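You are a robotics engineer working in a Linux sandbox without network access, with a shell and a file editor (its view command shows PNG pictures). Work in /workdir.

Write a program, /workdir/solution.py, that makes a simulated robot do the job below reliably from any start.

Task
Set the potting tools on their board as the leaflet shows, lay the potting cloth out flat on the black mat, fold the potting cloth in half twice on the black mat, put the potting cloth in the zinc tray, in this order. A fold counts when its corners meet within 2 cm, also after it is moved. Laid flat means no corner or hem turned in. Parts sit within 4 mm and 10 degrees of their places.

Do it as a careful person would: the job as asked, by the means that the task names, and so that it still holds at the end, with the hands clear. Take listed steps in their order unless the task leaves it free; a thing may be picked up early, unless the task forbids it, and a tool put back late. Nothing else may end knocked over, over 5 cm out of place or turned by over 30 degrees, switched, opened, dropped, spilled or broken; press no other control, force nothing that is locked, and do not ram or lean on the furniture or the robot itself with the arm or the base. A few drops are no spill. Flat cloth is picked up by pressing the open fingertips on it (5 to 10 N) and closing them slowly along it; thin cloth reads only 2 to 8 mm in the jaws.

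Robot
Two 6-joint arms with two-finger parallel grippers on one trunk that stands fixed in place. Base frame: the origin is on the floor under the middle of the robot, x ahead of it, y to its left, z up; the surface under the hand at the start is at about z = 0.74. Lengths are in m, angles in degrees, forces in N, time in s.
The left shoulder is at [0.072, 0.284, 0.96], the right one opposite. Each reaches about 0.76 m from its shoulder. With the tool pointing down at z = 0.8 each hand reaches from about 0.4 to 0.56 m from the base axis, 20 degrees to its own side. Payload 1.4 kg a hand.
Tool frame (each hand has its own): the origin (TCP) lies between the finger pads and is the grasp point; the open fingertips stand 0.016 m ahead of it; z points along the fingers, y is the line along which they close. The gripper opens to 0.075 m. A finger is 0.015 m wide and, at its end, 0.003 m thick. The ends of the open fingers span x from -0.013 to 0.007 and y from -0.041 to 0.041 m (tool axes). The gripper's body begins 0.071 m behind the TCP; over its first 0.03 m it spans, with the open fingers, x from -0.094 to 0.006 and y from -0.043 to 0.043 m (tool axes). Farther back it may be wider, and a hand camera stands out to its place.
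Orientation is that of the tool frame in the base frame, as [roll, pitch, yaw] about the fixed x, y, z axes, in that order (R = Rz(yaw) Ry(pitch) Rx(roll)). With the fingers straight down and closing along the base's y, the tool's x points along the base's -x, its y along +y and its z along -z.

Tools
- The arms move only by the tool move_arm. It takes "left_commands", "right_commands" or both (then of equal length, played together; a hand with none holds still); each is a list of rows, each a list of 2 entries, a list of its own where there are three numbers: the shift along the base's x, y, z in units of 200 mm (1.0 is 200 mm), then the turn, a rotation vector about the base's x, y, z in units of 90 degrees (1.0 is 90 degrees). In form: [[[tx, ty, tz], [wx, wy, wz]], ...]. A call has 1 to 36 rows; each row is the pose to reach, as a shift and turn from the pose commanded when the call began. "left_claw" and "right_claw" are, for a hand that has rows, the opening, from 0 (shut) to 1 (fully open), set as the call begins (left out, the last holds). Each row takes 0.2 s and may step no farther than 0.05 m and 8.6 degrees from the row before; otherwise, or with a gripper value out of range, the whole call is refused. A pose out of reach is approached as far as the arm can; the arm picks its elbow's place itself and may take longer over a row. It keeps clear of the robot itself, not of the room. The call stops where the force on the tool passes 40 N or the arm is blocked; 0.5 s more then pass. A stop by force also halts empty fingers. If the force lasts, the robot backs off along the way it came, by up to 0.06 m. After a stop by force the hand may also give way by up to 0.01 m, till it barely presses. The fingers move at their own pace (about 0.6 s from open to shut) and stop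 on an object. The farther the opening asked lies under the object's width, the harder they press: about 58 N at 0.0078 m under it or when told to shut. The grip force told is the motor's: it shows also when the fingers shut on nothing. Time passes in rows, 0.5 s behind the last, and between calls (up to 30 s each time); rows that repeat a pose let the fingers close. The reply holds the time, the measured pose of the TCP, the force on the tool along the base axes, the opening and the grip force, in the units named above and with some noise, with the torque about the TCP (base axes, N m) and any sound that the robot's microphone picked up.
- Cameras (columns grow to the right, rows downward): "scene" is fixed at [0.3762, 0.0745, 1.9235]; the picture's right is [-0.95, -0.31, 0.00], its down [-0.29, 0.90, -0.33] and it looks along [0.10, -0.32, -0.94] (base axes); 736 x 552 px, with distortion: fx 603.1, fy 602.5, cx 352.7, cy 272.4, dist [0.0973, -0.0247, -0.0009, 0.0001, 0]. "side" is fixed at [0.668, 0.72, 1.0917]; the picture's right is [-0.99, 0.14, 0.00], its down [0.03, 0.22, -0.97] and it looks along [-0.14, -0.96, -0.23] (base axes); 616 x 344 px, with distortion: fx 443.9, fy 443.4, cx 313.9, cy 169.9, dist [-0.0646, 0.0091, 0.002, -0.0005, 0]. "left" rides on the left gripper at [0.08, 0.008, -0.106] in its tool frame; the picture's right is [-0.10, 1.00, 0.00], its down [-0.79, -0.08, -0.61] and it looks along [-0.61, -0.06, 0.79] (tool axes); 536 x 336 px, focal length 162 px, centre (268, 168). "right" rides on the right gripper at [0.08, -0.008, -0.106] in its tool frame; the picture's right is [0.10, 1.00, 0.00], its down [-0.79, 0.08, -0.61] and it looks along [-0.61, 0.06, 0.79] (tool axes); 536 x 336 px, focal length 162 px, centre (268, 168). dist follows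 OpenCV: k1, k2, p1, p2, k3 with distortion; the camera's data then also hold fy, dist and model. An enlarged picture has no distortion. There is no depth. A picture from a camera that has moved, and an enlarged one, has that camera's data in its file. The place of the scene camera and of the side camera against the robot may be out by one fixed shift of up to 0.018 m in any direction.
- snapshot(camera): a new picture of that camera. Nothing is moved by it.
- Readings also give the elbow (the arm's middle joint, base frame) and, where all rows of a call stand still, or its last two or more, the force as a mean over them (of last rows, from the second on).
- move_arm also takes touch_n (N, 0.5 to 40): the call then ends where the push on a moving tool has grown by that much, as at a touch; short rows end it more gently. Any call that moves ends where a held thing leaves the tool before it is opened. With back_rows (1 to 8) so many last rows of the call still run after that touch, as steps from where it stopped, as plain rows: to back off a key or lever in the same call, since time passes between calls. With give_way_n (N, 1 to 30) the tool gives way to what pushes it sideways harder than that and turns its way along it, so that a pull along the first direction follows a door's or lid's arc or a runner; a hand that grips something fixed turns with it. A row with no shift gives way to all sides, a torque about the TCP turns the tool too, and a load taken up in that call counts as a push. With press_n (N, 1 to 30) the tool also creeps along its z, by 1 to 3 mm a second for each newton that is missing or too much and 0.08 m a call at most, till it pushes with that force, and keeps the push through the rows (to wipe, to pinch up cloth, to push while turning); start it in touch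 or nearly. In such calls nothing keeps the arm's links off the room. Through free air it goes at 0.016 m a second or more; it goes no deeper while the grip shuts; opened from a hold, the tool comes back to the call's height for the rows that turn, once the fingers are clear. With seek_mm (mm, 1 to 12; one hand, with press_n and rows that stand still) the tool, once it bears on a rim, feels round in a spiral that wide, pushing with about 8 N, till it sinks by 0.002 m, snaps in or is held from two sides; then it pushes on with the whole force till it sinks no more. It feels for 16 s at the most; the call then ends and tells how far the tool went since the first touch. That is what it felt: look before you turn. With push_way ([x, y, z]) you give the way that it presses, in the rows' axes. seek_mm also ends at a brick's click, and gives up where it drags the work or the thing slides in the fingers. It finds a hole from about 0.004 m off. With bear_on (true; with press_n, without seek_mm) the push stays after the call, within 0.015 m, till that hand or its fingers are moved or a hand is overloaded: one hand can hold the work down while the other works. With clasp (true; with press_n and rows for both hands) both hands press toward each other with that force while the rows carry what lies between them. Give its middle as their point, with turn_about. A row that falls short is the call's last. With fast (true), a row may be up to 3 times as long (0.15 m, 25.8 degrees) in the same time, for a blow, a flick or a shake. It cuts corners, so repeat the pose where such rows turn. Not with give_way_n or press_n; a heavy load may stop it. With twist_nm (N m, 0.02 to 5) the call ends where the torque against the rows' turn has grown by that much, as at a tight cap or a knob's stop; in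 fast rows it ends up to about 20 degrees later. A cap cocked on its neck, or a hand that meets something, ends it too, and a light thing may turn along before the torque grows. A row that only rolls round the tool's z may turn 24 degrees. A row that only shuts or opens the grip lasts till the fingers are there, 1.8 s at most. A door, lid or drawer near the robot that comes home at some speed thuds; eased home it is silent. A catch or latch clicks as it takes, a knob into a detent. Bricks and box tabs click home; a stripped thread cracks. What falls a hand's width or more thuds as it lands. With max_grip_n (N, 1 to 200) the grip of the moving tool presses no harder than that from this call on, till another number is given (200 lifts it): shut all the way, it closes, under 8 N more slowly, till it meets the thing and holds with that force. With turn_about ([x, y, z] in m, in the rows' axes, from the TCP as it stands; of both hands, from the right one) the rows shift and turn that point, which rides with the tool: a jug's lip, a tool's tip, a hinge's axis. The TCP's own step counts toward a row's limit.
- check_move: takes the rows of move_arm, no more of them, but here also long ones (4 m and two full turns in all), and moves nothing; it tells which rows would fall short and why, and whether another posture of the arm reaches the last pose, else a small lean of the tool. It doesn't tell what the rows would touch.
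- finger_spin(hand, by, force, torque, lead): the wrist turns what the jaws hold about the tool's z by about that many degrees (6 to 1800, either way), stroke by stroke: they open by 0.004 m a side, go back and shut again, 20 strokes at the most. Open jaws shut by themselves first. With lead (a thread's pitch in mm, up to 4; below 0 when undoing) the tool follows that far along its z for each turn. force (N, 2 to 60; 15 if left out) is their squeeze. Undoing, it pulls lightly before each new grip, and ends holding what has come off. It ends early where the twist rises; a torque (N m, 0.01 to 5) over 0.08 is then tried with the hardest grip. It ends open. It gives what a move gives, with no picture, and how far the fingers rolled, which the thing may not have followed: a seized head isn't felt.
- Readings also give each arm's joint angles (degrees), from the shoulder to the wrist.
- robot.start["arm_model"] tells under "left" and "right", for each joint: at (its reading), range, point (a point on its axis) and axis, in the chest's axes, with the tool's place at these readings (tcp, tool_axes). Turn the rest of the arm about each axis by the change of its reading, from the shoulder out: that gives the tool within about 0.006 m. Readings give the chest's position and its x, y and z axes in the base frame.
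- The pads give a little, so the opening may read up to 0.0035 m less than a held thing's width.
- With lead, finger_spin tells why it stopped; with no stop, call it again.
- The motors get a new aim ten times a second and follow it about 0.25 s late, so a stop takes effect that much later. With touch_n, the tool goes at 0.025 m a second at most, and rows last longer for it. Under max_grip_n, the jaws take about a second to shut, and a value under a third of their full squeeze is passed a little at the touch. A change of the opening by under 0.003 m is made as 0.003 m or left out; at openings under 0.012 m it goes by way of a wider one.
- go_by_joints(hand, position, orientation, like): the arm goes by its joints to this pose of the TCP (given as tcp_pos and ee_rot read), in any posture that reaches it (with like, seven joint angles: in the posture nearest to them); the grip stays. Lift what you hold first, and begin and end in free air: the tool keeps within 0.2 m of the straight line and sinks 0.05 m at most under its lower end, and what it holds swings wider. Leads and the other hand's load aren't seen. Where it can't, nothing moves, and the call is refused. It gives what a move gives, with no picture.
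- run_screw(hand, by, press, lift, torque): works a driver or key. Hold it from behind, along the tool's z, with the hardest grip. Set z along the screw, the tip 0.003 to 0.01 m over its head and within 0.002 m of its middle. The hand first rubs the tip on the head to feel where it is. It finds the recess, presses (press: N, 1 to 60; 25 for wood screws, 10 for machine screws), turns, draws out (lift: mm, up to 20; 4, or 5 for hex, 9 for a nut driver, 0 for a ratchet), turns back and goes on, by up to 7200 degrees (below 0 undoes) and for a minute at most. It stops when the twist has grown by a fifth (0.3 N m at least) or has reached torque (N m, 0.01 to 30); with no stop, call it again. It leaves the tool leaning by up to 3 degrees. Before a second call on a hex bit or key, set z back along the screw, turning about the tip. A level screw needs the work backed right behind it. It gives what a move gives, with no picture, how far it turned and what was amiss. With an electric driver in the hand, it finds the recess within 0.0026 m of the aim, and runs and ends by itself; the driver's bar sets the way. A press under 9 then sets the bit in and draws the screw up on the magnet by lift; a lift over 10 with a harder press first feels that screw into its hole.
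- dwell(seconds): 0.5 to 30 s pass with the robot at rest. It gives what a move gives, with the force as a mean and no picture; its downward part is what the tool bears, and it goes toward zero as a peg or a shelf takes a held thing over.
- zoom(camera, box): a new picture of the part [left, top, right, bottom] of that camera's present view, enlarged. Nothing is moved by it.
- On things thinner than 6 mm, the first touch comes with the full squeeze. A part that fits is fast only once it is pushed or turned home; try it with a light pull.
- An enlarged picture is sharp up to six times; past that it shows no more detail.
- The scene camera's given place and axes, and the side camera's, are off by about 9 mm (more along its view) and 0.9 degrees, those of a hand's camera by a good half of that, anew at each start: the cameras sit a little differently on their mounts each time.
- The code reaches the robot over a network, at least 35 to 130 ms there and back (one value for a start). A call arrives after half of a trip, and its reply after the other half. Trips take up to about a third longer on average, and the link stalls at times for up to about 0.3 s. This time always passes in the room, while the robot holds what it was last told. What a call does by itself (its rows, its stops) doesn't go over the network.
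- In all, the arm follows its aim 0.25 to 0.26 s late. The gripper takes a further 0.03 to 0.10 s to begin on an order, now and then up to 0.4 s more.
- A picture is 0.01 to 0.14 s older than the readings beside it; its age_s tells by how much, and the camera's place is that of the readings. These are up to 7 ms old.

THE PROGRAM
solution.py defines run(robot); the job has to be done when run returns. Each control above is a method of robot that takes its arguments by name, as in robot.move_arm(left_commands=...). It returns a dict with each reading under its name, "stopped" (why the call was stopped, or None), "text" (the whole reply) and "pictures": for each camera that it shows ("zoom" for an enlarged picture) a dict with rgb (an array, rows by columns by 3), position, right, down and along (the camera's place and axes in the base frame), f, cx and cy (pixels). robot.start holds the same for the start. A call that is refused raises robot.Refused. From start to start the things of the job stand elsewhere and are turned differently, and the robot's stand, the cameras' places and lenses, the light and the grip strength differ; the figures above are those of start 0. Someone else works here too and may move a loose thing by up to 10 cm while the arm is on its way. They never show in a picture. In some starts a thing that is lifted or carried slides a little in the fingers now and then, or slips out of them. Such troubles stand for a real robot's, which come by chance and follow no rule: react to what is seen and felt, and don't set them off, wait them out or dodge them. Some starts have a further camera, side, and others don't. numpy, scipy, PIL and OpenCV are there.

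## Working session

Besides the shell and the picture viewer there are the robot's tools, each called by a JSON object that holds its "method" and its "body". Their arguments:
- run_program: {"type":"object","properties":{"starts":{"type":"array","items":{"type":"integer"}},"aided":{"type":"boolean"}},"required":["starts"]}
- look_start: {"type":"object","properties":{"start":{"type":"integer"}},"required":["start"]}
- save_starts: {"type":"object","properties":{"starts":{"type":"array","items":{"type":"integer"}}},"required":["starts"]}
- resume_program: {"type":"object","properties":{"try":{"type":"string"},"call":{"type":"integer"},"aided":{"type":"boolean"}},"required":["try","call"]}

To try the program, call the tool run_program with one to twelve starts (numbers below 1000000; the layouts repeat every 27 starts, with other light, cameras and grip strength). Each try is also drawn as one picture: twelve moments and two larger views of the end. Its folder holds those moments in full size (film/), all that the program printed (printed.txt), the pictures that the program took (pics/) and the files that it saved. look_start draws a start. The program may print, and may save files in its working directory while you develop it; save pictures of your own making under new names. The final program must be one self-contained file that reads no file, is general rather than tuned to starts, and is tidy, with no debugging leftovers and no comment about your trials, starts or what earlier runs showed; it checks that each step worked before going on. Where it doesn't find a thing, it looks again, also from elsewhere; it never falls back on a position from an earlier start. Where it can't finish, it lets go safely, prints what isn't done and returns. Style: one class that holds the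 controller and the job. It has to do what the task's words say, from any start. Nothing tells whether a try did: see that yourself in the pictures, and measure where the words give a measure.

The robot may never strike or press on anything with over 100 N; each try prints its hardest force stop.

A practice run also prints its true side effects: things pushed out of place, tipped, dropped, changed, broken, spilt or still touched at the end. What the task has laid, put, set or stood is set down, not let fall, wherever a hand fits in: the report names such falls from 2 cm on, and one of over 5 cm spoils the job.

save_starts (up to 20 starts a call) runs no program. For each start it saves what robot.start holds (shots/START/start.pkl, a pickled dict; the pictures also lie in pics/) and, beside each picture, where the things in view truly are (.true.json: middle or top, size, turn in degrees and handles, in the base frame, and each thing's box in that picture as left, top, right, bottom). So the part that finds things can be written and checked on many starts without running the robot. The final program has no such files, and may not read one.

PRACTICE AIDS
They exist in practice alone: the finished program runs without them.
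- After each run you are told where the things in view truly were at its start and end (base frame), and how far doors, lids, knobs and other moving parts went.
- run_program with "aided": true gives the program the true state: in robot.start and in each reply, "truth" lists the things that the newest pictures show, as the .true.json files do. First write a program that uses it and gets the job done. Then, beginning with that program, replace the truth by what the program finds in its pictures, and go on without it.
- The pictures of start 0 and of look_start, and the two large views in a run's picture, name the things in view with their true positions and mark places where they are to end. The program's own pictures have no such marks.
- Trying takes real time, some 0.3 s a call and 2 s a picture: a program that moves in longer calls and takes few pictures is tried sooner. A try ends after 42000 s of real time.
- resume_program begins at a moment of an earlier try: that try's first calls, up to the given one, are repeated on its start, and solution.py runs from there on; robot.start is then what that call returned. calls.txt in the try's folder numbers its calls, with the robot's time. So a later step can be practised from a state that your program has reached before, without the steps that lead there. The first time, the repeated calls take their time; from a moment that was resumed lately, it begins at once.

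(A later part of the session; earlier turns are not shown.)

```bash
cd /workdir && cat src/p_cloth.py
```

```text
    # ------------------------------------------------------------ handling the cloth

    def zoom_on(self, name, points):
        """An enlarged picture that holds these points."""
        if name in HANDS:
            whole = NS(T=self.where(name) @ true_mount(name, self.errors[name]), **HAND_LENS)
        else:
            whole = moved_camera(self.scene, self.scene_pose)
        pixels, size = project(whole, points).reshape(-1, 2), 2 * whole.c + 1 if name in HANDS else whole.rgb.shape[1::-1]
        return self.picture(name, [*np.clip(pixels.min(0), 0, np.subtract(size, 30)), *np.clip(pixels.max(0), 30, size)])

    def look_at_cloth(self, name="scene", near=None, half=0.36):
        """The cloth as a camera shows it round the mat or round a place, or None."""
        grid = lift_to(plan_points(self.mat[:2, 3] if near is None else near, half), MAT_Z + 0.002)
        cam = self.zoom_on(name, grid[::len(grid) - 1, ::len(grid) - 1].reshape(-1, 3))
        hidden = cam.covered.astype(np.uint8)
        paint_hull(hidden, cam, apply(self.board, box_corners([0, 0, -0.01], [*BOARD_HALF + 0.003, 0.011])))
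        for part in [s for parts in self.item_solids().values() for s in parts]:
            paint_hull(hidden, cam, apply(part.T, box_corners([0, 0, 0], part.half + part.radius * np.array([1, 1, 0]))))
        pixels = project(cam, grid)
        tones, unknown = sample(cam.tones, pixels), (sample(hidden, pixels) > 0) | ~in_view(cam, pixels)
        unknown[[0, -1]] = unknown[:, [0, -1]] = True
        unknown |= apply(inverse(self.table_frame()), grid)[..., 0] < -MAT_HALF[0] - 0.012
        on_mat = (np.abs(apply(inverse(self.mat), grid)[..., :2]) < MAT_HALF).all(2)
        bare = on_mat & ~unknown & (tones[..., 0] - tones[..., 1] < 0.13)
        if bare.sum() > 2000:
            tones[..., :2] -= np.median(tones[bare], 0)[:2] - 0.02
        view = cloth_view(grid[0, 0, :2], tones, unknown, near)
        if view: view.rgb = sample(cam.rgb, pixels); view.tones = tones; view.unk = unknown  # DEV
        return view

    def pinch_options(self, hand, point, along, gap, play=0.2, moves=(), height=MAT_Z):
        """Tool poses that set both fingertips on the mat, closing about along a heading, and can go on by these moves; and their costs."""
        options = [(off, hand_axes(along + off + side, lean)) for off in np.unique([-play, 0, play])
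                   for side in (-math.pi / 2, math.pi / 2) for lean in np.radians(np.arange(-28, 41, 4))]
        T = tip_poses(np.array([R for _, R in options]), lift_to(point, height))
        slack, room = self.pose_quality(hand, T, gap, skip=("table", OTHER[hand]))
        for move in [pose(p=0.05 * UP), *moves]:
            slack = np.minimum(slack, self.angles_for(hand, move @ T)[1])
        return T, (3 * np.abs([off for off, _ in options]) + 4 * (1 + T[:, 2, 2]) + 4 * np.maximum(0.25 - slack, 0)
                   + 60 * np.maximum(0.025 - room, 0) + 50 * ((slack < 0.03) | (room < 0.006)))

    def pinch_pose(self, hand, point, along, gap, play=0.2):
        T, cost = self.pinch_options(hand, point, along, gap, play)
        return T[cost.argmin()], float(cost.min())

    def pinch_pair(self, points, along, gap, moves=()):
        """Poses for both hands to pinch at their points side by side, and their cost."""
        (A, a), (B, b) = (self.pinch_options(h, points[h], along, gap, 0.0, moves) for h in HANDS)
        i, k = np.nonzero(a[:, None] + b < 50)
        if not len(i):
            return None, math.inf
        apart = np.min([self.arms_apart({"left": move @ A[i], "right": move @ B[k]}, gap) for move in [np.eye(4), *moves]], 0)
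        cost = a[i] + b[k] + 60 * np.maximum(0.025 - apart, 0) + 50 * (apart < 0.006)
        return {"left": A[i[cost.argmin()]], "right": B[k[cost.argmin()]]}, float(cost.min())

    def work_jaws(self, hands, gap, rows=1, **options):
        """Sets the opening while the arms keep their aim."""
        call = {}
        for h in hands:
            call[h + "_commands"], call[h + "_claw"] = [[[0, 0, 0], [0, 0, 0]]] * rows, min(1.0, gap / FULL_GAP)
        self.reading = self.robot.move_arm(**call, **options)
        for h in hands:
            self.aim_lost[h] = bool(self.aim_lost[h] or self.reading["stopped"] or "press_n" in options)

    def push(self, hands, force):
        """Options of a move that keep the fingertips pressed straight down."""
        return {"press_n": force, "push_way": unit(sum(unit(give(h, self.motor_angles(h))[1]) for h in hands)).tolist()}

    def touch_down(self, poses, gap, force, within=0.01):
        """Sets the open fingertips of one or both hands on the cloth, this near their places along the closing line, and presses."""
        aims = dict(poses)
        for _ in range(3):
            self.follow({h: [shifted(T, 0.014 * UP)] for h, T in aims.items()}, 0.03)
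            for h, T in aims.items():
                self.settle(h, shifted(T, 0.014 * UP), 0.0015, 2)
            self.follow({h: [shifted(T, 0.001 * UP)] for h, T in aims.items()}, 0.008, free=False, still=1)
            misses = {h: (self.tip(h) - apply(poses[h], FINGERTIP)) * [1, 1, 0] for h in aims}
            aims = {h: shifted(T, -0.7 * misses[h]) for h, T in aims.items() if abs(misses[h] @ T[:3, 1]) > within}
            if not aims:
                break
            log('   again', {h: np.round(misses[h] * 1e3, 1) for h in aims})  # DEV
        self.trail = [{h: self.tip(h) for h in poses}]  # DEV
        angles = {h: self.angles_for(h, shifted(self.where(h), np.clip(T[2, 3] - 0.001 - self.where(h)[2, 3], -0.004, 0) * UP))[0] for h, T in poses.items()}
        self.play({h: [q + force * give(h, q)[0]] for h, q in angles.items()})
        self.work_jaws(poses, gap, 2, **self.push(poses, force))
        self.trail.append({h: self.tip(h) for h in poses})  # DEV

    def pinch(self, poses, gap, lift=0.025, within=0.01):
        """Presses the open fingertips on the cloth and shuts them slowly; tells whether they hold cloth."""
        self.touch_down(poses, gap, 7, within)
        for grip in (6, 25):
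            self.work_jaws(poses, 0, max_grip_n=grip, **self.push(poses, 7))
        self.trail.append({h: self.tip(h) for h in poses})  # DEV
        self.follow({h: [shifted(self.where(h), lift * UP)] for h in poses}, 0.015)
        for h, T in poses.items(): log('   pinch', h, 'lean', round(np.degrees(np.arccos(-T[2, 2]))), self.gap(h), np.round((np.array([t[h] for t in self.trail]) - apply(T, FINGERTIP)) * 1e3).astype(int).tolist())  # DEV
        return all(map(self.holds_cloth, poses))

    def stroke(self, hand, T, by, gap, force=3):
        """Presses the fingertips on the cloth and draws it along the mat."""
        self.travel(hand, shifted(T, 0.05 * UP), gap, still=0)
        self.touch_down({hand: T}, gap, force)
        start, by = self.where(hand), lift_to(by, 0.0)
        self.aim[hand] = self.motor_angles(hand)
        self.play({hand: self.line(hand, shifted(start, by + STROKE_LAG * unit(by)), 0.01)}, **self.push([hand], force))
        self.trail.append({hand: self.tip(hand)})  # DEV
        self.follow({hand: [shifted(self.where(hand), 0.05 * UP)]}, 0.02, still=0)
        log('   stroke', hand, np.round(by * 1e3), np.round((np.array([t[hand] for t in self.trail]) - apply(T, FINGERTIP)) * 1e3).astype(int).tolist())  # DEV

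    def holds_cloth(self, hand):
        return 0.001 < self.gap(hand) < 0.03

    def cloth_shift(self, hand, view, point):
        """How far the cloth round a point lies from where a view showed it, as a hand's camera sees it; None if it is not that cloth."""
        near = self.look_at_cloth(hand, point, 0.06)
        if near is None:
            return None
        known = (near.unknown == 0).astype(np.float32)
        wider = plan_sample(view, view.red, plan_points(point, 0.075))
        scores = np.nan_to_num(cv2.matchTemplate(wider, near.red, cv2.TM_CCOEFF_NORMED, mask=known), posinf=0, neginf=0)
        scores = cv2.resize(scores, None, fx=4, fy=4, interpolation=cv2.INTER_CUBIC)
        shift = 0.015 - ((np.array(cv2.minMaxLoc(scores)[3]) + 0.5) / 4 - 0.5) * PLAN_STEP
        log('   shift', hand, np.round(shift * 1e3, 1), '%.2f' % scores.max(), 'known %.2f' % known.mean()); dev_near(self, near, view, point)  # DEV
        return shift if scores.max() > 0.6 and np.abs(shift).max() < 0.013 else None

    def let_go(self, hands, gap=0.04):
        self.work_jaws(hands, gap)
        self.follow({h: [shifted(self.where(h), 0.07 * UP)] for h in hands}, 0.025, still=0)

    def stretch(self, longest):
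        """Draws the hands apart until the cloth between them is taut; gives the length that it has between them."""
        poses = {h: self.where(h) for h in HANDS}
        span = self.tip("left") - self.tip("right")
        wanted = reached = norm(span)
        while wanted < longest and wanted - reached < 0.02 and all(map(self.holds_cloth, HANDS)):
            wanted += 0.03
            self.follow({h: [shifted(poses[h], SIDE[h] * unit(span) * (wanted - norm(span)) / 2)] for h in HANDS}, 0.02, free=False)
            reached = norm(self.tip("left") - self.tip("right"))
        log('   stretch %.3f -> %.3f %.3f' % (norm(span), wanted, reached), self.gap('left'), self.gap('right'))  # DEV
        return reached - 0.6 * (wanted - reached)

    # ------------------------------------------------------------ laying the cloth down

    def ground_costs(self):
        """A map of how unfit each place round the mat is for the cloth, and one of the room that a hand has there."""
        grid = box_grid(self.mat[:2, 3], (0.6, 0.6), 0.01, MAT_Z + 0.008)
        parts = self.furniture()
        tall = [s for group in self.item_solids().values() for s in group if s.half[2] > 0.015]

        def away(solids, z=0.0):
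            return np.min([distance_to(s, grid + z * UP) for s in solids] + [np.ones(len(grid))], 0)

        def within(distance, margin):
            return np.clip(1 - distance / margin, 0, 1)

        off_mat, tray = distance_to(solid(self.mat, (*MAT_HALF, 0.1)), grid), [solid(self.tray, (*TRAY_HALF, TRAY_RIM))]
        platform = away([solid(pose(p=PLATFORM[0]), PLATFORM[1] + [0, 0, 0.1])])
        front = apply(inverse(self.table_frame()), grid)[:, 0] + MAT_HALF[0] + 0.012
        cost = (np.clip(off_mat / 0.015 + 0.5, 0, 1) + 8 * np.maximum(off_mat, 0) + 6 * within(away(tray), 0.015)
                + 15 * within(away(parts["board"]), 0.02) + 15 * within(away(tall), 0.06) + 6 * within(platform, 0.02)
                + 6 * within(away(parts["leaflet"], 0.03), 0.02) + 4 * within(front, 0.01))
        room = np.min([away(tray + parts["board"]), away(tall) - 0.03, platform - 0.02, front + 0.01], 0)
        return NS(origin=grid[0, :2], cost=cost.reshape(121, 121), room=room.reshape(121, 121))

    def lay_options(self, hands, span, outline, drag):
        """Places to lay the cloth, best first. The hands end a span apart; outline(s) is the cloth's half width s behind them."""
        ground = self.ground_costs()

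        behind, widths = np.array(outline).T
        s = np.linspace(behind[0], behind[-1], 13)
        shape = np.array([(-b, w * k) for b, w in zip(s, np.interp(s, behind, widths)) for k in np.linspace(-1, 1, 13)])
        trail = shape[-13:] - [drag, 0]
        middles = box_grid(self.mat[:2, 3], (0.15, 0.15), 0.01)[:, :2]
        options = []
        for way in heading(self.mat[:, 0]) + np.radians(np.arange(0, 360, 10)):
            m = direction(way)
            axes, fronts = np.array([m, across(m)]), middles + m * behind[-1] / 2
            common = (map_value(ground, ground.cost, fronts[:, None] + shape @ axes).mean(1)
                      + 0.04 * map_value(ground, ground.cost, fronts[:, None] + trail @ axes).mean(1)
                      + 0.1 * np.linalg.norm(middles - self.mat[:2, 3], axis=1))
            for side in (1, -1) if len(hands) == 2 else (0,):
                if side * m[0] < -0.2:
                    continue
                cost, ends = common + 0.1 * (1 - side * m[0]) * abs(side), {}
                for h in hands:
                    ends[h] = fronts + side * SIDE[h] * across(m) * span / 2
                    last, first = (np.linalg.norm(p - SHOULDER[h][:2], axis=1) for p in (ends[h], ends[h] - m * behind[-1]))
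                    cost = cost + (4 * np.maximum(last - 0.63, 0) + 20 * np.maximum(last - 0.68, 0) + 6 * np.maximum(0.2 - last, 0)
                                   + 3 * np.maximum(first - 0.63, 0) + 20 * np.maximum(first - 0.72, 0) + 6 * np.maximum(0.19 - first, 0)
                                   + 12 * np.maximum(0.03 - map_value(ground, ground.room, ends[h]), 0))
                k = cost.argmin()
                options.append(NS(cost=float(cost[k]), way=m, side=side, ends={h: ends[h][k] for h in hands}))
        return sorted(options, key=lambda o: o.cost)

    def lay_route(self, end, way, length, drag, ground=MAT_Z):
        """Where a hand goes to trail hanging cloth of this length onto the ground and to end at a place."""
        steps = [(-length - drag - 0.015, length + 0.035), (-length - drag, length - 0.02), (-length + 0.02, length - 0.04),
                 (-0.025, 0.025), (0.0, 0.005)]
        return [np.r_[end + s * way, ground + z] for s, z in steps]

    def lay_down(self, options, length, grips):
        """Takes the hanging cloth to the first place that the arms can serve and lays it there; gives that place."""
        starts = {h: self.where(h) for h in grips}
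        for option, drag in [(o, d) for o in options[:4] for d in (0.07, 0.035, 0.0)] + [(o, 0.0) for o in options[4:12]]:
            routes = {h: self.lay_route(option.ends[h], option.way, length, drag) for h in grips}
            if any(distance_to(solid(pose(p=PLATFORM[0]), PLATFORM[1] + [0, 0, 1]), r[0]) < 0.025 for r in routes.values()):
                continue
            axes = {h: [turn([0, 0, heading(-option.way) - grips[h].inward]) @ grips[h].axes] * 5 for h in grips}
            plans, cost = self.plan_routes(starts, routes, axes)
            if cost < 50:
                log('   lay', 'way %.0f' % np.degrees(heading(option.way)), 'cost %.2f %.1f' % (option.cost, cost), 'drag', drag, 'len %.2f' % length, list(option.ends.values()))  # DEV
                self.follow(plans, 0.03, free=False)
                return option
        return None

    # ------------------------------------------------------------ spreading the cloth

    def choose_grips(self, view, trailing, rng, noise):
        """The two points of the outline that are most worth holding, each with its hand."""
        def worth(c):
            out = c.tip - view.middle
            return (c.own + 0.25 * np.clip((2.0 - c.angle) / 0.5, 0, 1) + 1.5 * norm(out) + rng.normal(0, noise)
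                    + (0.3 * np.clip(unit(out) @ trailing, -0.5, 0.5) if trailing is not None else 0))

        rated = [(worth(c), c) for c in view.corners]
        pairs = []
        for (worth_a, a), (worth_b, b) in itertools.permutations(rated, 2):
            span = a.tip - b.tip
            length = norm(span)
            score = worth_a + worth_b - 8 * max(0.2 - length, 0) - 0.35 * (1 - span[1] / length)
            if view.share > 0.35:
                score += 0.6 * (0.28 < length < 0.41 and hem_between(view, a, b)) - 1.2 * (length > 0.42)
            if span[1] > -0.3 * length and length > 0.1:
                pairs.append((score, {"left": a, "right": b}))
        best = None
        for score, pair in sorted(pairs, key=lambda p: -p[0])[:10]:
            if best is not None and score < best[0]:
                break
            grips = {h: self.corner_grip(h, view, pair[h], pair[OTHER[h]].tip) for h in HANDS}
            score -= sum(0.15 * g.effort + 8 * max(g.cost - 0.04, 0) for g in grips.values())
            if max(g.effort for g in grips.values()) < 50 and (best is None or score > best[0]):
                if self.arms_apart({h: grips[h].pose[None] for h in HANDS}, PINCH_GAP).min() > 0.015:
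                    best = (score, grips)

    def corner_grip(self, hand, view, corner, toward):
        """A pinch at a corner that closes along the hem leading toward another place."""
        other = unit(toward - corner.tip)
        along = max(corner.sides, key=lambda s: s @ other) if corner.angle > 1.1 else unit(sum(corner.sides))
        best = None
        for k, way in enumerate([along, unit(sum(corner.sides)), across(along)]):
            grip = grip_by_corner(view, corner, heading(way), PINCH_GAP, 0.0 if corner.own > 0.5 and k != 1 else 0.5)
            grip.pose, grip.effort = self.pinch_pose(hand, grip.point, grip.along, PINCH_GAP)
            grip.effort += 1.5 * k
            best = grip if best is None or grip.effort < best.effort else best
            if best.effort < 1.5:
                break
        best.corner, best.toward, best.axes = corner, toward, best.pose[:3, :3]
        return best

    def take_corner(self, hand, grip):
        """Looks at a corner once more and pinches it; gives the grip that holds, or None."""
        for attempt in range(3):
            view = self.look_at_cloth("scene", grip.corner.tip, 0.12)
            seen = [c for c in (view.corners if view else []) if norm(c.tip - grip.corner.tip) < 0.045]
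            if not seen:
                self.travel(hand, shifted(grip.pose, 0.1 * UP), PINCH_GAP)
                view = self.look_at_cloth(hand, grip.corner.tip, 0.1)
                seen = [c for c in (view.corners if view else []) if norm(c.tip - grip.corner.tip) < 0.045]
                log('   hand cam', hand, len(seen))  # DEV
            if seen:
                corner = min(seen, key=lambda c: norm(c.tip - grip.corner.tip) - 0.015 * c.own)
                again = self.corner_grip(hand, view, corner, grip.toward)
                log('   moved', hand, np.round((again.point - grip.point) * 1e3), 'own %.1f' % corner.own)  # DEV
                grip = again if again.effort < 50 else grip
            inside = unit(sum(grip.corner.sides))
            T = shifted(grip.pose, np.r_[0.006 * attempt * inside, 0])
            self.travel(hand, shifted(T, 0.07 * UP), PINCH_GAP + 0.005 * attempt, still=0)
            if self.pinch({hand: T}, PINCH_GAP + 0.005 * attempt):
                return grip
            self.let_go([hand], PINCH_GAP)
        return None

    def single_grip(self, view, rng):
        """A pinch for one hand at some place of the outline that it can reach."""
        marks = [NS(tip=p, sides=(unit(view.middle - p),) * 2, angle=0.0, own=0.0) for p in view.outline[rng.integers(len(view.outline), size=6)]]
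        grips = [(h, self.corner_grip(h, view, c, view.middle)) for c in view.corners + marks for h in HANDS]
        hand, grip = min(grips, key=lambda g: 0.15 * g[1].effort - g[1].corner.own + rng.normal(0, 0.4))
        return {hand: grip} if grip.effort < 50 else None

    def lay_from_one_hand(self, hand, grip):
        """Draws the cloth over the mat with the one hand that holds it."""
        grip.inward = heading(self.mat[:2, 3] - self.tip(hand)[:2])
        self.carry({hand: [np.r_[(self.tip(hand)[:2] + self.mat[:2, 3]) / 2, max(self.tip(hand)[2], MAT_Z + 0.25)]]})
        return self.lay_down(self.lay_options([hand], 0.0, [(0.0, 0.03), (0.34, 0.14)], 0.07), 0.36, {hand: grip})

    def lay_from_both_hands(self, view, held):
        """Lifts the cloth, draws it taut and lays it down, if it can with the side that lay up still up."""
        span, middle = held["left"].point - held["right"].point, (held["left"].point + held["right"].point) / 2
        body = (view.middle - middle) @ across(unit(span))
        width = norm(self.tip("left") - self.tip("right"))
        first = self.lay_options(HANDS, 0.28, [(-0.01, 0.185), (0.35, 0.185)], 0.07)[0]
        line = first.ends["left"] - first.ends["right"]
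        over = (first.ends["left"] + first.ends["right"]) / 2 - 0.18 * first.way
        up = {h: np.r_[self.tip(h)[:2] + 0.3 * (view.middle - middle), MAT_Z + 0.16] for h in HANDS}
        high = {h: np.r_[over + SIDE[h] * unit(line) * max(width, min(width + 0.04, 0.2)) / 2, MAT_Z + 0.41] for h in HANDS}
        swing = turn([0, 0, wrap(heading(line) - heading(span))])
        if not self.carry({h: [up[h], high[h]] for h in HANDS}, {h: [held[h].axes, swing @ held[h].axes] for h in HANDS}):
            log('   NO LIFT')  # DEV
            return None
        width = self.stretch(0.47)
        if not all(map(self.holds_cloth, HANDS)):
            return None
        dev_hang(self)  # DEV
        length = float(np.interp(width, [0.15, 0.25, 0.33, 0.40], [0.42, 0.355, 0.35, 0.27]))
        outline = [(-0.012, max(width / 2 + 0.04, 0.15)), (length, np.interp(width, [0.32, 0.38], [0.185, 0.02]))]
        options = sorted(self.lay_options(HANDS, width, outline, 0.07), key=lambda o: o.cost + 0.6 * (o.side * body < -0.05))
        log('   flip', round(body, 3), options[0].side)  # DEV
        for side in (options[0].side, -options[0].side):
            for h in HANDS:
                held[h].inward = heading(span) + side * math.pi / 2
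            laid = self.lay_down([o for o in options if o.side == side], length, held)
            if laid:
                return laid
        return None

    def put_down(self, gap=0.04):
        """Brings whatever cloth the hands still hold down to the mat, and lets go."""
        hands = [h for h in HANDS if self.gap(h) < 0.03 and np.abs(self.motor_angles(h) - PARKED).max() > 0.1]
        for _ in range(3):
            high = [h for h in hands if self.holds_cloth(h) and self.tip(h)[2] > MAT_Z + 0.03]
            if high:
                inward = self.mat[:2, 3] - np.mean([self.tip(h)[:2] for h in high], 0)
                log('   put down', high)  # DEV
                any(self.carry({h: [np.r_[self.tip(h)[:2] + s * inward, MAT_Z + 0.015]] for h in high}, free=False) for s in (0.7, 1.0, 0.3, 0.0))
        if hands:
            self.let_go(hands, gap)

    def spread_once(self, view, grips):
        """Takes the cloth by two corners, or by one, and lays it down anew; gives the way that its free side trails."""
        held = {}
        for hand in sorted(grips, key=lambda h: -grips[h].corner.own):
            grip = self.take_corner(hand, grips[hand])
            if grip is not None:
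                held[hand] = grip
                if len(held) == 1:
                    self.carry({hand: [self.tip(hand) + np.r_[0.02 * unit(grip.toward - grip.point), 0]]}, still=0)
        laid = self.lay_from_both_hands(view, held) if len(held) == 2 else None
        holding = [h for h in held if self.holds_cloth(h)]
        if len(holding) == 1 and (self.tip(holding[0])[2] > MAT_Z + 0.08 or view.share < 0.5 or len(grips) == 1):
            self.work_jaws([OTHER[holding[0]]], PINCH_GAP)
            self.park([OTHER[holding[0]]])
            laid = self.lay_from_one_hand(holding[0], held[holding[0]])
        self.put_down()
        return laid and -laid.way

    # ------------------------------------------------------------ smoothing the cloth

    def cloth_in_sight(self):
        """The cloth as the scene camera shows it with the arms out of the way, wherever it lies on the table; or None."""
        self.park()
        self.track_furniture(self.picture("scene"))
        for middle in (None, *apply(self.table_frame(), [[0, 0.4, 0], [0, -0.4, 0]])[:, :2]):
            view = self.look_at_cloth("scene", middle)
            if view is not None and view.share > 0.08:
                return view
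        return None

    def best_square(self, corners):
        """The corners of the nearest good place on the mat for the outspread cloth."""
        ground, middle = self.ground_costs(), corners.mean(0)
        yaw = heading(sum(direction(heading(c - middle) - k * math.pi / 2) for k, c in enumerate(corners)))
        middles, options = box_grid(self.mat[:2, 3], (0.08, 0.08), 0.008)[:, :2], []
        for swing in np.radians(np.arange(-44, 45, 4)):
            cost = (8 * self.footprint_costs(ground, middles, direction(yaw + swing + math.pi / 4), (CLOTH_SIDE / 2 + 0.01,) * 2)
                    + np.linalg.norm(middles - middle, axis=1) + 0.2 * abs(swing) + 4 * np.maximum(middles[:, 0] - 0.5, 0))
            options.append((cost.min(), middles[cost.argmin()], yaw + swing))
        _, middle, yaw = min(options, key=lambda o: o[0])
        return np.array([middle + CLOTH_SIDE / math.sqrt(2) * direction(yaw + k * math.pi / 2) for k in range(4)])

    def plan_stroke(self, point, by, gap):
        """The hand and the tool pose that are best for drawing the cloth from a point by a shift, and their cost."""
        options = []
        for hand, off in itertools.product(HANDS, (0.0, 0.4, -0.4, 0.8, -0.8, 1.2, -1.2)):
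            T, cost = self.pinch_options(hand, point, heading(point - SHOULDER[hand][:2]) + math.pi / 2 + off, gap, 0.0, [pose(p=lift_to(by, 0.0))])
            _, room = self.pose_quality(hand, shifted(T[cost.argmin()], lift_to(by, 0.0))[None], gap, ("table", OTHER[hand]))
            options.append((hand, T[cost.argmin()], cost.min() + 0.1 * abs(off) + norm(point - SHOULDER[hand][:2]) + 50 * (room[0] < 0.006)))
        return min(options, key=lambda o: o[2])

    def smooth(self, view):
        """Strokes the cloth outward at its corners until it lies square on the mat; gives the last view and whether it does."""
        worn, least = np.zeros(4), []
        for _ in range(14):
            state = squareness(view)
            goal = self.best_square(state.corners)
            order = np.argsort([heading(turn(-heading(self.mat[:, 0]) * UP)[:2, :2] @ (c - state.middle)) for c in state.corners])
            astray = np.linalg.norm(goal - state.corners, axis=1).max()
            dev_smooth(self, view, state, astray)  # DEV
            least.append(min(least[-1:] + [max(state.flaw, 0.4 * astray)]))
            if least[-1] < FLAT_FLAW and max(state.flaw, 0.4 * astray) < FLAT_FLAW:
                return view, True
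            if view.share < 0.8 or (len(least) > 5 and least[-1] > least[-6] - 0.002):
                break
            out = np.array([unit(c - goal.mean(0)) for c in goal])
            hidden = np.maximum(state.missing, np.maximum(state.notches, np.roll(state.notches, 1)))
            short = np.maximum(state.short, 0)
            need = (np.roll(hidden, 2) + 0.5 * hidden + 0.4 * np.maximum(state.slack, 0) + 0.3 * (short + np.roll(short, 1))
                    + 0.5 * ((goal - state.corners) * out).sum(1))
            for k in np.argsort(-(need + 0.01) * 0.45 ** worn[np.argsort(order)]):
                by = goal[k] - state.corners[k] + out[k] * min(0.008 + 1.5 * hidden[k - 2], 0.05)
                outward = float(np.clip(by @ out[k], 0.016, 0.08))
                by = outward * out[k] + np.clip(by @ across(out[k]), -outward, outward) * across(out[k])
                point = state.corners[k] - out[k] * (0.036 + state.missing[k])
                hand, T, cost = self.plan_stroke(point, by, STROKE_GAP)
                if cost < 50:
                    self.stroke(hand, T, by, STROKE_GAP)
                    worn = 0.7 * worn + (order == k)
                    break
            view = self.cloth_in_sight()
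            if view is None:
                break
        return view, view is not None and squareness(view).flaw < 1.4 * FLAT_FLAW

    def lay_flat(self):
        """Lays the cloth out until it lies flat on the mat; gives the view of it, or None."""
        rng, trailing, failed, self.heap = np.random.default_rng(int(self.reading["clock"])), None, 0, []
        for _ in range(14):
            view = self.cloth_in_sight()
            if view is not None and view.share > 0.85 and squareness(view).flaw < 0.07:
                view, flat = self.smooth(view)
                if flat:
                    return view
            if view is None:
                continue
            grips = (failed < 3 and self.choose_grips(view, trailing, rng, 0.05 + 0.15 * failed)) or self.single_grip(view, rng)
            dev_round(self, view, grips)  # DEV
            trailing = self.spread_once(view, grips) if grips else None
            failed = (failed + 1) % 4 if trailing is None else 0
        return None
```

```bash
cd /workdir && cat src/q_fold.py src/m_room.py; cat t43.py
```

```text
    # ------------------------------------------------------------ folding

    def footprint_costs(self, ground, middles, u, half):
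        """How unfit the mat is for a rectangle of cloth at these middles, with its first half size along u."""
        shape = box_grid((0, 0), half, 0.03)[:, :2] @ np.array([u, across(u)])
        return map_value(ground, ground.cost, np.asarray(middles)[..., None, :] + shape).mean(-1)

    def plan_second_fold(self, ground, ends, shifts=(0.0,)):
        """How to lift a strip by the two ends of its crosswise crease with the hands side by side, and where to lay it."""
        best, length = NS(cost=math.inf), CLOTH_SIDE / 2
        points = dict(zip(HANDS, sorted(ends, key=lambda p: -p[1])))
        middle, crease = np.mean(ends, 0), unit(points["left"] - points["right"])
        for way, ahead, shift in itertools.product((across(crease), -across(crease)), (0.02, 0.07, 0.12, 0.17), shifts):
            end = ahead * way + shift * crease
            route = self.lay_route(end, way, length, FOLD_DRAG, 0.0)
            reach = [norm((lift_to(points[h], 0) + route[i] - SHOULDER[h])[:2]) for h in HANDS for i in (0, -1)]
            cost = 5 * self.footprint_costs(ground, middle + end - way * (length / 2 - RIDGE), way, (length / 2 + 0.015, length / 2 + 0.015))
            if max(reach) < 0.68 and cost < best.cost:
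                moves = [pose(p=(length + 0.035) * UP)] + [pose(p=route[i]) for i in (0, 2, -1)]
                poses, effort = self.pinch_pair(points, heading(way), FOLD_GAP, moves)
                if cost + effort < best.cost:
                    best = NS(cost=cost + effort, poses=poses, points=points, way=way, route=route)
        return best

    def plan_first_fold(self, view, corners):
        """How to lift the flat cloth by its crease, and where to lay the strip so that it can be folded again."""
        ground, length, middle = self.ground_costs(), CLOTH_SIDE / 2, corners.mean(0)
        halves, grips = (corners + np.roll(corners, -1, 0)) / 2, []
        for k in range(4):
            u = unit(halves[k] - halves[k - 2])
            points = {"left": inset_point(view, halves[k], -u, HEM_INSET), "right": inset_point(view, halves[k - 2], u, HEM_INSET)}
            poses, cost = self.pinch_pair(points, heading(across(u)), FOLD_GAP)
            grips += [NS(u=u, points=points, poses=poses, cost=cost)] if cost < 50 else []
        middles, options = box_grid(self.mat[:2, 3], (0.14, 0.14), 0.02)[:, :2], []
        square_on = unit(sum(SIDE[h] * unit(SHOULDER[h][:2] - self.mat[:2, 3]) for h in HANDS))
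        for grip, swing, side in itertools.product(grips, np.radians(np.arange(-100, 101, 10)), (1, -1)):
            u = direction(heading(grip.u) + swing)
            way, crease = side * across(u), across(u) * np.sign(across(u)[1])
            cost = grip.cost + 3 * self.footprint_costs(ground, middles, u, (length + 0.005, length / 2 + 0.005)) + 0.2 * abs(swing)
            cost = cost + 3 * (1 - square_on @ crease)
            ends = {h: middles + SIDE[h] * u * (length - HEM_INSET) + way * (length / 2 - RIDGE) for h in HANDS}
            cost = cost + arms_crossing(ends) + arms_crossing({h: p - way * (length + FOLD_DRAG) for h, p in ends.items()})
            for h, end in ends.items():
                last, first, second = (np.linalg.norm(p - SHOULDER[h][:2], axis=1)
                                       for p in (end, end - way * length, middles + SIDE[h] * crease * 0.08))
                cost = cost + (8 * np.maximum(last - 0.58, 0) + 8 * np.maximum(first - 0.6, 0) + 8 * np.maximum(second - 0.5, 0)
                               + 8 * np.maximum(0.22 - np.minimum(last, first), 0) + 15 * np.maximum(0.06 - map_value(ground, ground.room, end), 0))
            for k in np.argsort(cost)[[0, 3, 8]]:
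                options.append(NS(cost=float(cost[k]), grip=grip, swing=swing, u=u, way=way, middle=middles[k]))
        best, tried = None, 0
        for option in sorted(options, key=lambda o: o.cost)[:60]:
            second = self.plan_second_fold(ground, option.middle + np.outer((1, -1), across(option.u)) * (length / 2 - HEM_INSET))
            if second.cost >= 50:
                continue
            routes, axes, reach = {}, {}, norm(option.grip.points["left"] - option.grip.points["right"]) / 2
            for h in HANDS:
                end = option.middle + SIDE[h] * option.u * reach + option.way * (length / 2 - RIDGE)
                lay = self.lay_route(end, option.way, length, FOLD_DRAG)
                parts = np.linspace(0, 1, 5)[1:-1]
                pivots = middle + parts[:, None] * (lay[0][:2] - SIDE[h] * option.u * reach - middle)
                arc = [np.r_[p + SIDE[h] * direction(heading(option.grip.u) + s * option.swing) * reach, lay[0][2]] for p, s in zip(pivots, parts)]
                routes[h] = [np.r_[option.grip.points[h], lay[0][2]], *arc, *lay]
                axes[h] = [turn([0, 0, s * option.swing]) @ option.grip.poses[h][:3, :3] for s in (0, *parts, *[1] * len(lay))]
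            option.plans, effort = self.plan_routes(option.grip.poses, routes, axes, strict=6)
            option.parts = (option.cost, second.cost, effort)  # DEV
            option.cost += second.cost + 0.2 * effort
            if effort < 50:
                best, tried = option if best is None or option.cost < best.cost else best, tried + 1
                if tried == 4:
                    break
        return best

    def grip_exactly(self, view, poses, gap=FOLD_GAP):
        """Pinches the cloth at the places that a view shows under these poses, with all their hands or none; gives the poses, or None."""
        for hand, T in poses.items():
            self.travel(hand, shifted(T, 0.06 * UP), gap, still=2)
        shifts = {h: self.cloth_shift(h, view, apply(T, FINGERTIP)[:2]) for h, T in poses.items()}
        shifts = {h: np.zeros(2) if s is None else s for h, s in shifts.items()}  # DEV
        if any(shift is None for shift in shifts.values()):
            return None
        poses = {h: shifted(T, lift_to(shifts[h], 0.0)) for h, T in poses.items()}
        if self.pinch(poses, gap, 0.012, 0.0018):
            return poses
        self.let_go(poses, gap)
        return None

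    def fold_first(self, view):
        plan = self.plan_first_fold(view, squareness(view).corners)
        log('   fold1', plan and (round(np.degrees(heading(plan.grip.u))), round(np.degrees(plan.swing)), plan.middle, round(np.degrees(heading(plan.way))), np.round(plan.parts, 1)))  # DEV
        if plan is None or self.grip_exactly(view, plan.grip.poses) is None:
            return None
        self.follow(plan.plans, 0.03, free=False)
        dev_laid(self)  # DEV
        self.put_down(FOLD_GAP)
        return plan

    def fold_second(self, view):
        corners = hem_corners(view)
        halves = (corners + np.roll(corners, -1, 0)) / 2
        k = int(norm(halves[0] - halves[2]) > norm(halves[1] - halves[3]))
        u = unit(halves[k] - halves[k + 2])
        ends = [inset_point(view, halves[k], -u, HEM_INSET + 0.004), inset_point(view, halves[k + 2], u, HEM_INSET + 0.004)]
        plan = self.plan_second_fold(self.ground_costs(), ends, (0.0, -0.04, 0.04))
        log('   fold2', plan.cost, plan.cost < 50 and (round(np.degrees(heading(plan.way))), plan.route[-1]))  # DEV
        poses = plan.cost < 50 and self.grip_exactly(view, plan.poses)
        if not poses:
            return None
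        self.follow({h: [shifted(poses[h], p) for p in (plan.route[0] * UP, *plan.route)] for h in HANDS}, 0.03, free=False)
        dev_laid(self)  # DEV
        self.put_down(FOLD_GAP)
        return plan

    # ------------------------------------------------------------ taking the folded cloth to the tray

    def carry_packet(self, view, apex, goal, floor, crosswise=False, gap=FOLD_GAP):
        """Lifts the folded cloth by a corner and lays it down at a goal."""
        corners = hem_corners(view)
        apex = corners[np.linalg.norm(corners - apex, axis=1).argmin()]
        out = unit(apex - corners.mean(0))
        point, along = apex - out * (gap / 2 + (0.02 if crosswise else 0.026)), heading(out) + crosswise * math.pi / 2
        length = norm(point - corners.mean(0)) + norm(apex - corners.mean(0))
        best = NS(cost=math.inf)
        for hand in HANDS:
            T, effort = self.pinch_pose(hand, point, along, gap, 0.1)
            for way in (direction(heading(goal[:, 0]) + a) for a in np.radians(np.arange(45, 405, 90))):
                swing = wrap(heading(way) - heading(out))
                lay = self.lay_route(goal[:2, 3] + way * (length - 0.133 - RIDGE / 2), way, length - RIDGE / 2, 0.02, floor + 0.006)
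                route = [np.r_[point - 0.4 * length * out, lay[0][2]], *lay]
                if effort + 0.5 * abs(swing) < min(best.cost, 50):
                    plans, cost = self.plan_routes({hand: T}, {hand: route}, {hand: [T[:3, :3]] + [turn(swing * UP) @ T[:3, :3]] * len(lay)}, strict=6)
                    if effort + 0.5 * abs(swing) + 0.2 * cost < best.cost and cost < 50:
                        best = NS(cost=effort + 0.5 * abs(swing) + 0.2 * cost, poses={hand: T}, plans=plans, swing=swing, way=way)
        log('   packet', best.cost, best.cost < 50 and (list(best.poses), round(np.degrees(best.swing))))  # DEV
        if best.cost >= 50 or not self.grip_exactly(view, best.poses, gap):
            return None
        dev_follow(self, best.plans)  # DEV
        self.put_down(gap)
        return best

    # ------------------------------------------------------------ making room on the mat

    def intrusion(self, T, half):
        """How far the board or the tray, at this pose, reaches onto the mat from its side."""
        P = apply(inverse(self.table_frame()) @ T, box_outline((0, 0), half, 0.005)[0])
        return MAT_HALF[1] - (np.sign(P[:, 1].mean()) * P[np.abs(P[:, 0]) < MAT_HALF[0] - 0.01, 1]).min(initial=1)

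    def off_table(self, T, half):
        """How far the board or the tray, at this pose, is from standing safely on the table, in sight and clear of the leaflet."""
        x, y, _ = apply(inverse(self.table_frame()), T[:3, 3])
        outline, scene = apply(T, box_outline((0, 0), half, 0.02)[0]), moved_camera(self.scene, self.scene_pose)
        leaflet = distance_to(self.furniture()["leaflet"][0], outline).min()
        return max(0.0, -0.15 - x, abs(y) - 0.6, 0.01 - leaflet) + 0.1 * max(0.85 - in_view(scene, project(scene, outline)).mean(), 0)

    def haul(self, hand, start, by):
        """Moves the tool on against a load, with the motors leading by as much as the joints trail; tells whether it got there."""
        lead, count = np.zeros(6), math.ceil(norm(by) / 0.012)
        for s in np.minimum(np.arange(1, count + 4) / count, 1):
            goal = shifted(start, s * np.asarray(by))
            q = self.angles_for(hand, goal)[0]
            stopped, miss = self.play({hand: [q + lead]}), norm(pose_change(self.where(hand), goal)[0])
            if stopped or miss > 0.04 or (s == 1 and miss < 0.003):
                break
            lead += 0.7 * (q - self.motor_angles(hand) - self.errors[hand][6:12] * self.sense[hand])
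        log('   haul', hand, np.round(np.asarray(by) * 1e3), 'miss %.1f' % (miss * 1e3), np.degrees(lead).round(1), self.reading[hand + '_ft_force'])  # DEV
        return miss < 0.006

    def plan_shove(self, by, aside=0.0):
        """How shut fingers push the board by a shift, along a line through its middle or a little aside of that."""
        way, best = unit(by), NS(cost=math.inf, by=by)
        local = way @ self.board[:3, :2]
        k = np.argmax(np.abs(local) / BOARD_HALF)
        normal, depth = self.board[:3, k] * np.sign(local[k]), BOARD_HALF[k] / abs(local[k])
        if abs(local[k]) < 0.88 or abs(aside - depth * local[1 - k]) > BOARD_HALF[1 - k] - 0.025:
            return best
        point, balls = lift_to(self.board[:3, 3] - depth * way + aside * self.board[:3, 1 - k], MAT_Z + 0.006), hand_balls(0.0)
        for hand in HANDS:
            T = tip_poses(turn(heading(point - SHOULDER[hand]) * UP) @ STANCES, point)
            T = T[T[:, 2, 2] < -0.55]
            centres = placed(T, balls[:, :3]) - point
            ahead = np.where(centres[..., 2] + point[2] < BOARD_Z + 0.4 * balls[:, 3], centres @ normal + balls[:, 3], -1)
            contact = centres[np.arange(len(T)), ahead.argmax(1)] + balls[ahead.argmax(1), 3:] * normal
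            T[:, :2, 3] -= (contact + SHOVE_RUN * way)[:, :2]
            slack, room = self.pose_quality(hand, np.concatenate([T, pose(p=0.06 * UP) @ T, pose(p=SHOVE_RUN * way) @ T]), 0.0,
                                            ("table", "board", "heap", OTHER[hand]))
            slack = np.minimum(slack.reshape(3, -1).min(0), self.angles_for(hand, pose(p=by + 0.02 * way) @ T)[1])
            room = room.reshape(3, -1).min(0)
            cost = (1 + T[:, 2, 2] + 40 * ahead.max(1) + 4 * np.maximum(0.25 - slack, 0) + 60 * np.maximum(0.03 - room, 0)
                    + 3 * (1 - abs(local[k])) + 60 * abs(aside) + 50 * ((slack < 0.04) | (room < 0.012)))
            if cost.min() < best.cost:
                best = NS(cost=float(cost.min()), hand=hand, pose=T[cost.argmin()], by=by)
        return best

    def shove(self, plan):
        hand = plan.hand
        self.travel(hand, shifted(plan.pose, 0.07 * UP), 0.0, still=3)
        fit = self.fit_board(self.picture("scene"), self.board, [1e-5, 1e-5, 0.03, 0.01, 0.01, 1e-5], (6, 3, 2))
        log('   shove', hand, np.round(plan.by * 1e3), 'cost %.1f' % plan.cost, 'lean %.0f' % np.degrees(np.arccos(-plan.pose[2, 2])), 'share %.2f' % fit.share, fit.good)  # DEV
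        if fit.share > 0.5 and not self.follow({hand: [plan.pose]}, 0.015):
            self.haul(hand, plan.pose, plan.by + SHOVE_RUN * unit(plan.by))
            self.regain_aim(hand)
        back = shifted(self.where(hand), -0.012 * unit(plan.by))
        self.follow({hand: [back, shifted(back, 0.07 * UP)]}, 0.02, still=0)
        self.park()
        self.track_furniture(self.picture("scene"), ours=True)

    def plan_board_return(self):
        """The easiest push that brings the board back to about where it stood."""
        back = self.strayed("board")
        ends = [0.028 * np.r_[direction(heading(back) + a), 0] for a in np.radians(np.arange(105, 256, 25))]
        for asides in ((0.0,), (0.0, 0.025, -0.025)):
            plan = min((self.plan_shove(back + end, aside) for end in ends for aside in asides), key=lambda p: p.cost + 5 * norm(p.by))
            if plan.cost < 2:
                break
        return plan

    def plan_board_aside(self):
        """The best push of the empty board off the mat: a short one, or one that can be undone when it is full."""
        board, poses, options = self.board, self.poses, []

        def unfit(T):
            seats = np.array([(T @ item.seat)[:3, 3] for item in KIT])
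            reach = np.linalg.norm((seats - SHOULDER["left"])[:, :2], axis=1) - [0.62 if item.upright else 0.65 for item in KIT]
            cramped = 0.08 - distance_to(solid(pose(p=PLATFORM[0]), PLATFORM[1] + UP), seats).min()
            return 30 * max(self.intrusion(T, BOARD_HALF) - 0.015, 0) + 100 * self.off_table(T, BOARD_HALF) + 60 * max(*reach, cramped, 0)

        for a, length in itertools.product(np.radians(np.arange(-60, 61, 7.5)), np.arange(0.018, 0.16, 0.0075)):
            by = length * np.r_[direction(heading(self.table_frame()[:, 1]) + a), 0]
            far = norm((shifted(board, by) - self.homes["board"])[:2, 3]) > STRAY
            if not far or self.intrusion(shifted(board, by), BOARD_HALF) > 0.008:
                options.append((unfit(shifted(board, by)) + 4 * length + 0.3 * far, far, by))
        for _, far, by in sorted((o for o in options if o[0] < unfit(board) - 0.2), key=lambda o: o[0]):
            plan = self.plan_shove(by)
            if plan.cost < 50 and far:
                self.board = shifted(board, by + 0.01 * unit(by))
                self.poses = {item.name: self.board @ item.seat for item in KIT}
                plan.cost += 50 * (self.plan_board_return().cost > 1.9)
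                self.board, self.poses = board, poses
            if plan.cost < 50:
                return plan
        return None

    def clear_board(self):
        for _ in range(3):
            plan = self.plan_board_aside()
            if plan is None:
                break
            self.shove(plan)

    def drag_tray(self, by):
        """Takes the tray by the rim that faces the mat, lifts that over the mat's edge and draws the tray by a shift."""
        options = []
        for hand, (k, sign), aside in itertools.product(HANDS, itertools.product((0, 1), (1, -1)), (0, 0.03, -0.03, 0.07, -0.07)):
            normal = sign * self.tray[:3, k]
            if normal @ self.table_frame()[:3, 1] > 0.45:
                point = self.tray[:3, 3] + normal * (TRAY_HALF[k] - 0.002) + aside * self.tray[:3, 1 - k]
                T, cost = self.pinch_options(hand, point, heading(normal), RIM_GAP, 0.0, [pose(p=by)], TRAY_Z + 0.003)
                options.append((cost.min() + 12 * abs(aside) + 6 * (1 - abs(normal @ unit(by))), hand, T[cost.argmin()]))
        cost, hand, T = min(options, key=lambda o: o[0])
        log('   drag tray', hand, np.round(by * 1e3), 'cost %.1f' % cost)  # DEV
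        if cost < 50:
            self.travel(hand, shifted(T, 0.06 * UP), RIM_GAP, still=3)
            if norm((find_tray(self.picture("scene"), self.tray)[0] - self.tray)[:2, 3]) < 0.02 and not self.follow({hand: [T]}, 0.012):
                self.settle(hand, T, 0.002, 2)
                self.work_jaws([hand], 0, 2, max_grip_n=45)
                log('   rim', self.gap(hand), np.round((self.where(hand) - T)[:3, 3] * 1e3, 1))  # DEV
                if 0.001 < self.gap(hand) < 0.008:
                    start = self.where(hand)
                    self.haul(hand, start, 0.008 * UP)
                    self.haul(hand, shifted(start, 0.008 * UP), by)
                    self.follow({hand: [shifted(self.where(hand), -0.008 * UP)]}, 0.005, free=False)
            self.let_go([hand], RIM_GAP)
        self.park()
        self.track_furniture(self.picture("scene"), ours=True)

    def clear_tray(self):
        """Draws the empty tray away until the cloth has room between it and the board."""
        F = self.table_frame()
        for _ in range(3):
            wanted = min(-0.015, 0.02 - self.intrusion(self.board, BOARD_HALF) - 0.03)
            if self.intrusion(self.tray, TRAY_HALF) < wanted + 0.025:
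                break
            shifts = [length * sign * self.tray[:3, k] for k, sign in itertools.product((0, 1), (1, -1)) for length in np.arange(0.02, 0.2, 0.01)
                      if sign * self.tray[:3, k] @ F[:3, 1] < -0.45]
            self.drag_tray(min(shifts, key=lambda by: 5 * max(self.intrusion(shifted(self.tray, by), TRAY_HALF) - wanted, 0)
                               + norm(by) + 20 * self.off_table(shifted(self.tray, by), TRAY_HALF)))

    def strayed(self, name):
        return (self.homes[name] - getattr(self, name))[:3, 3] * [1, 1, 0]

    def return_furniture(self):
        """Puts tray and board back where they stood; tells whether both are there."""
        for _ in range(4):
            if norm(self.strayed("tray")) > STRAY - 0.012:
                self.drag_tray(self.strayed("tray"))
        for _ in range(5):
            plan = norm(self.strayed("board")) > STRAY + 0.004 and self.plan_board_return()
            if plan and plan.cost < 50:
                self.shove(plan)
        return max(norm(self.strayed(name)) for name in self.homes) < 0.05
# offline smoke test of the cloth stages with the kinematic mock
exec(open('mock.py').read())
import traceback
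for n in ('dev_smooth','dev_round','dev_near','dev_laid'): globals()[n]=lambda *a:0
def dev_follow(j,p): j.follow(p,.03)
def vload(f):
    v=pickle.load(open(f,'rb'));V=cloth_view(v['origin'],v['tones'].astype(np.float32),v['unk']);c=NS(rgb=v['rgb']);develop(c,colour_gain(v['rgb']))
    return np.clip(c.image,0,255).astype(np.uint8),V.mask,V
for i in map(int,sys.argv[1:]):
    j,t=mock_job(i);j.homes={'board':j.board,'tray':j.tray};j.track_furniture=lambda *a,**k:0;t0=time.time();paint(j)
    j.fit_board=lambda *a:NS(share=1,good=1);find_tray=lambda c,k:(k,1)
    p=j.plan_board_aside()
    if p: j.shove(p);j.board=shifted(j.board,p.by)
    j.poses={it.name:j.board@it.seat for it in KIT}
    old=j.drag_tray
    def dt(by): old(by);j.tray=shifted(j.tray,by)
    j.drag_tray=dt;j.clear_tray()
    rgb,m,V=vload('runs/022_start17/v_5.pkl');paint(j,rgb,m,(V.origin+.36-V.middle))
    v=j.cloth_in_sight();print(i,'share',v.share)
    if i==1:
        j.smooth(v)
        g=j.choose_grips(v,None,np.random.default_rng(0),.05);print(j.spread_once(v,g));j.park()
        g=j.single_grip(v,np.random.default_rng(0));print(j.spread_once(v,g));j.park()
    p=j.fold_first(v);j.park()
    if p:
        X,Y=np.meshgrid(*[np.arange(720)*.001+o for o in V.origin]);c=V.middle
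        paint(j,rgb,m*(np.abs(Y-c[1])<.094),p.middle-j.mat[:2,3]+turn([0,0,heading(p.u)])[:2,:2]@(V.origin+.36-V.middle),heading(p.u));v=j.cloth_in_sight()
        q=j.fold_second(v);j.park()
        if q:
            mid=np.mean(list(q.points.values()),0)+q.route[-1][:2]-q.way*.07
            paint(j,rgb,m*(np.abs(Y-c[1])<.094)*(np.abs(X-c[0])<.094),mid-j.mat[:2,3]+turn([0,0,heading(q.way)])[:2,:2]@(V.origin+.36-V.middle),heading(q.way));v=j.cloth_in_sight()
            j.carry_packet(v,v.middle+.09*(p.way+q.way),j.tray,TRAY_Z)
    print('  %.0fs'%(time.time()-t0),j.robot.far)
```

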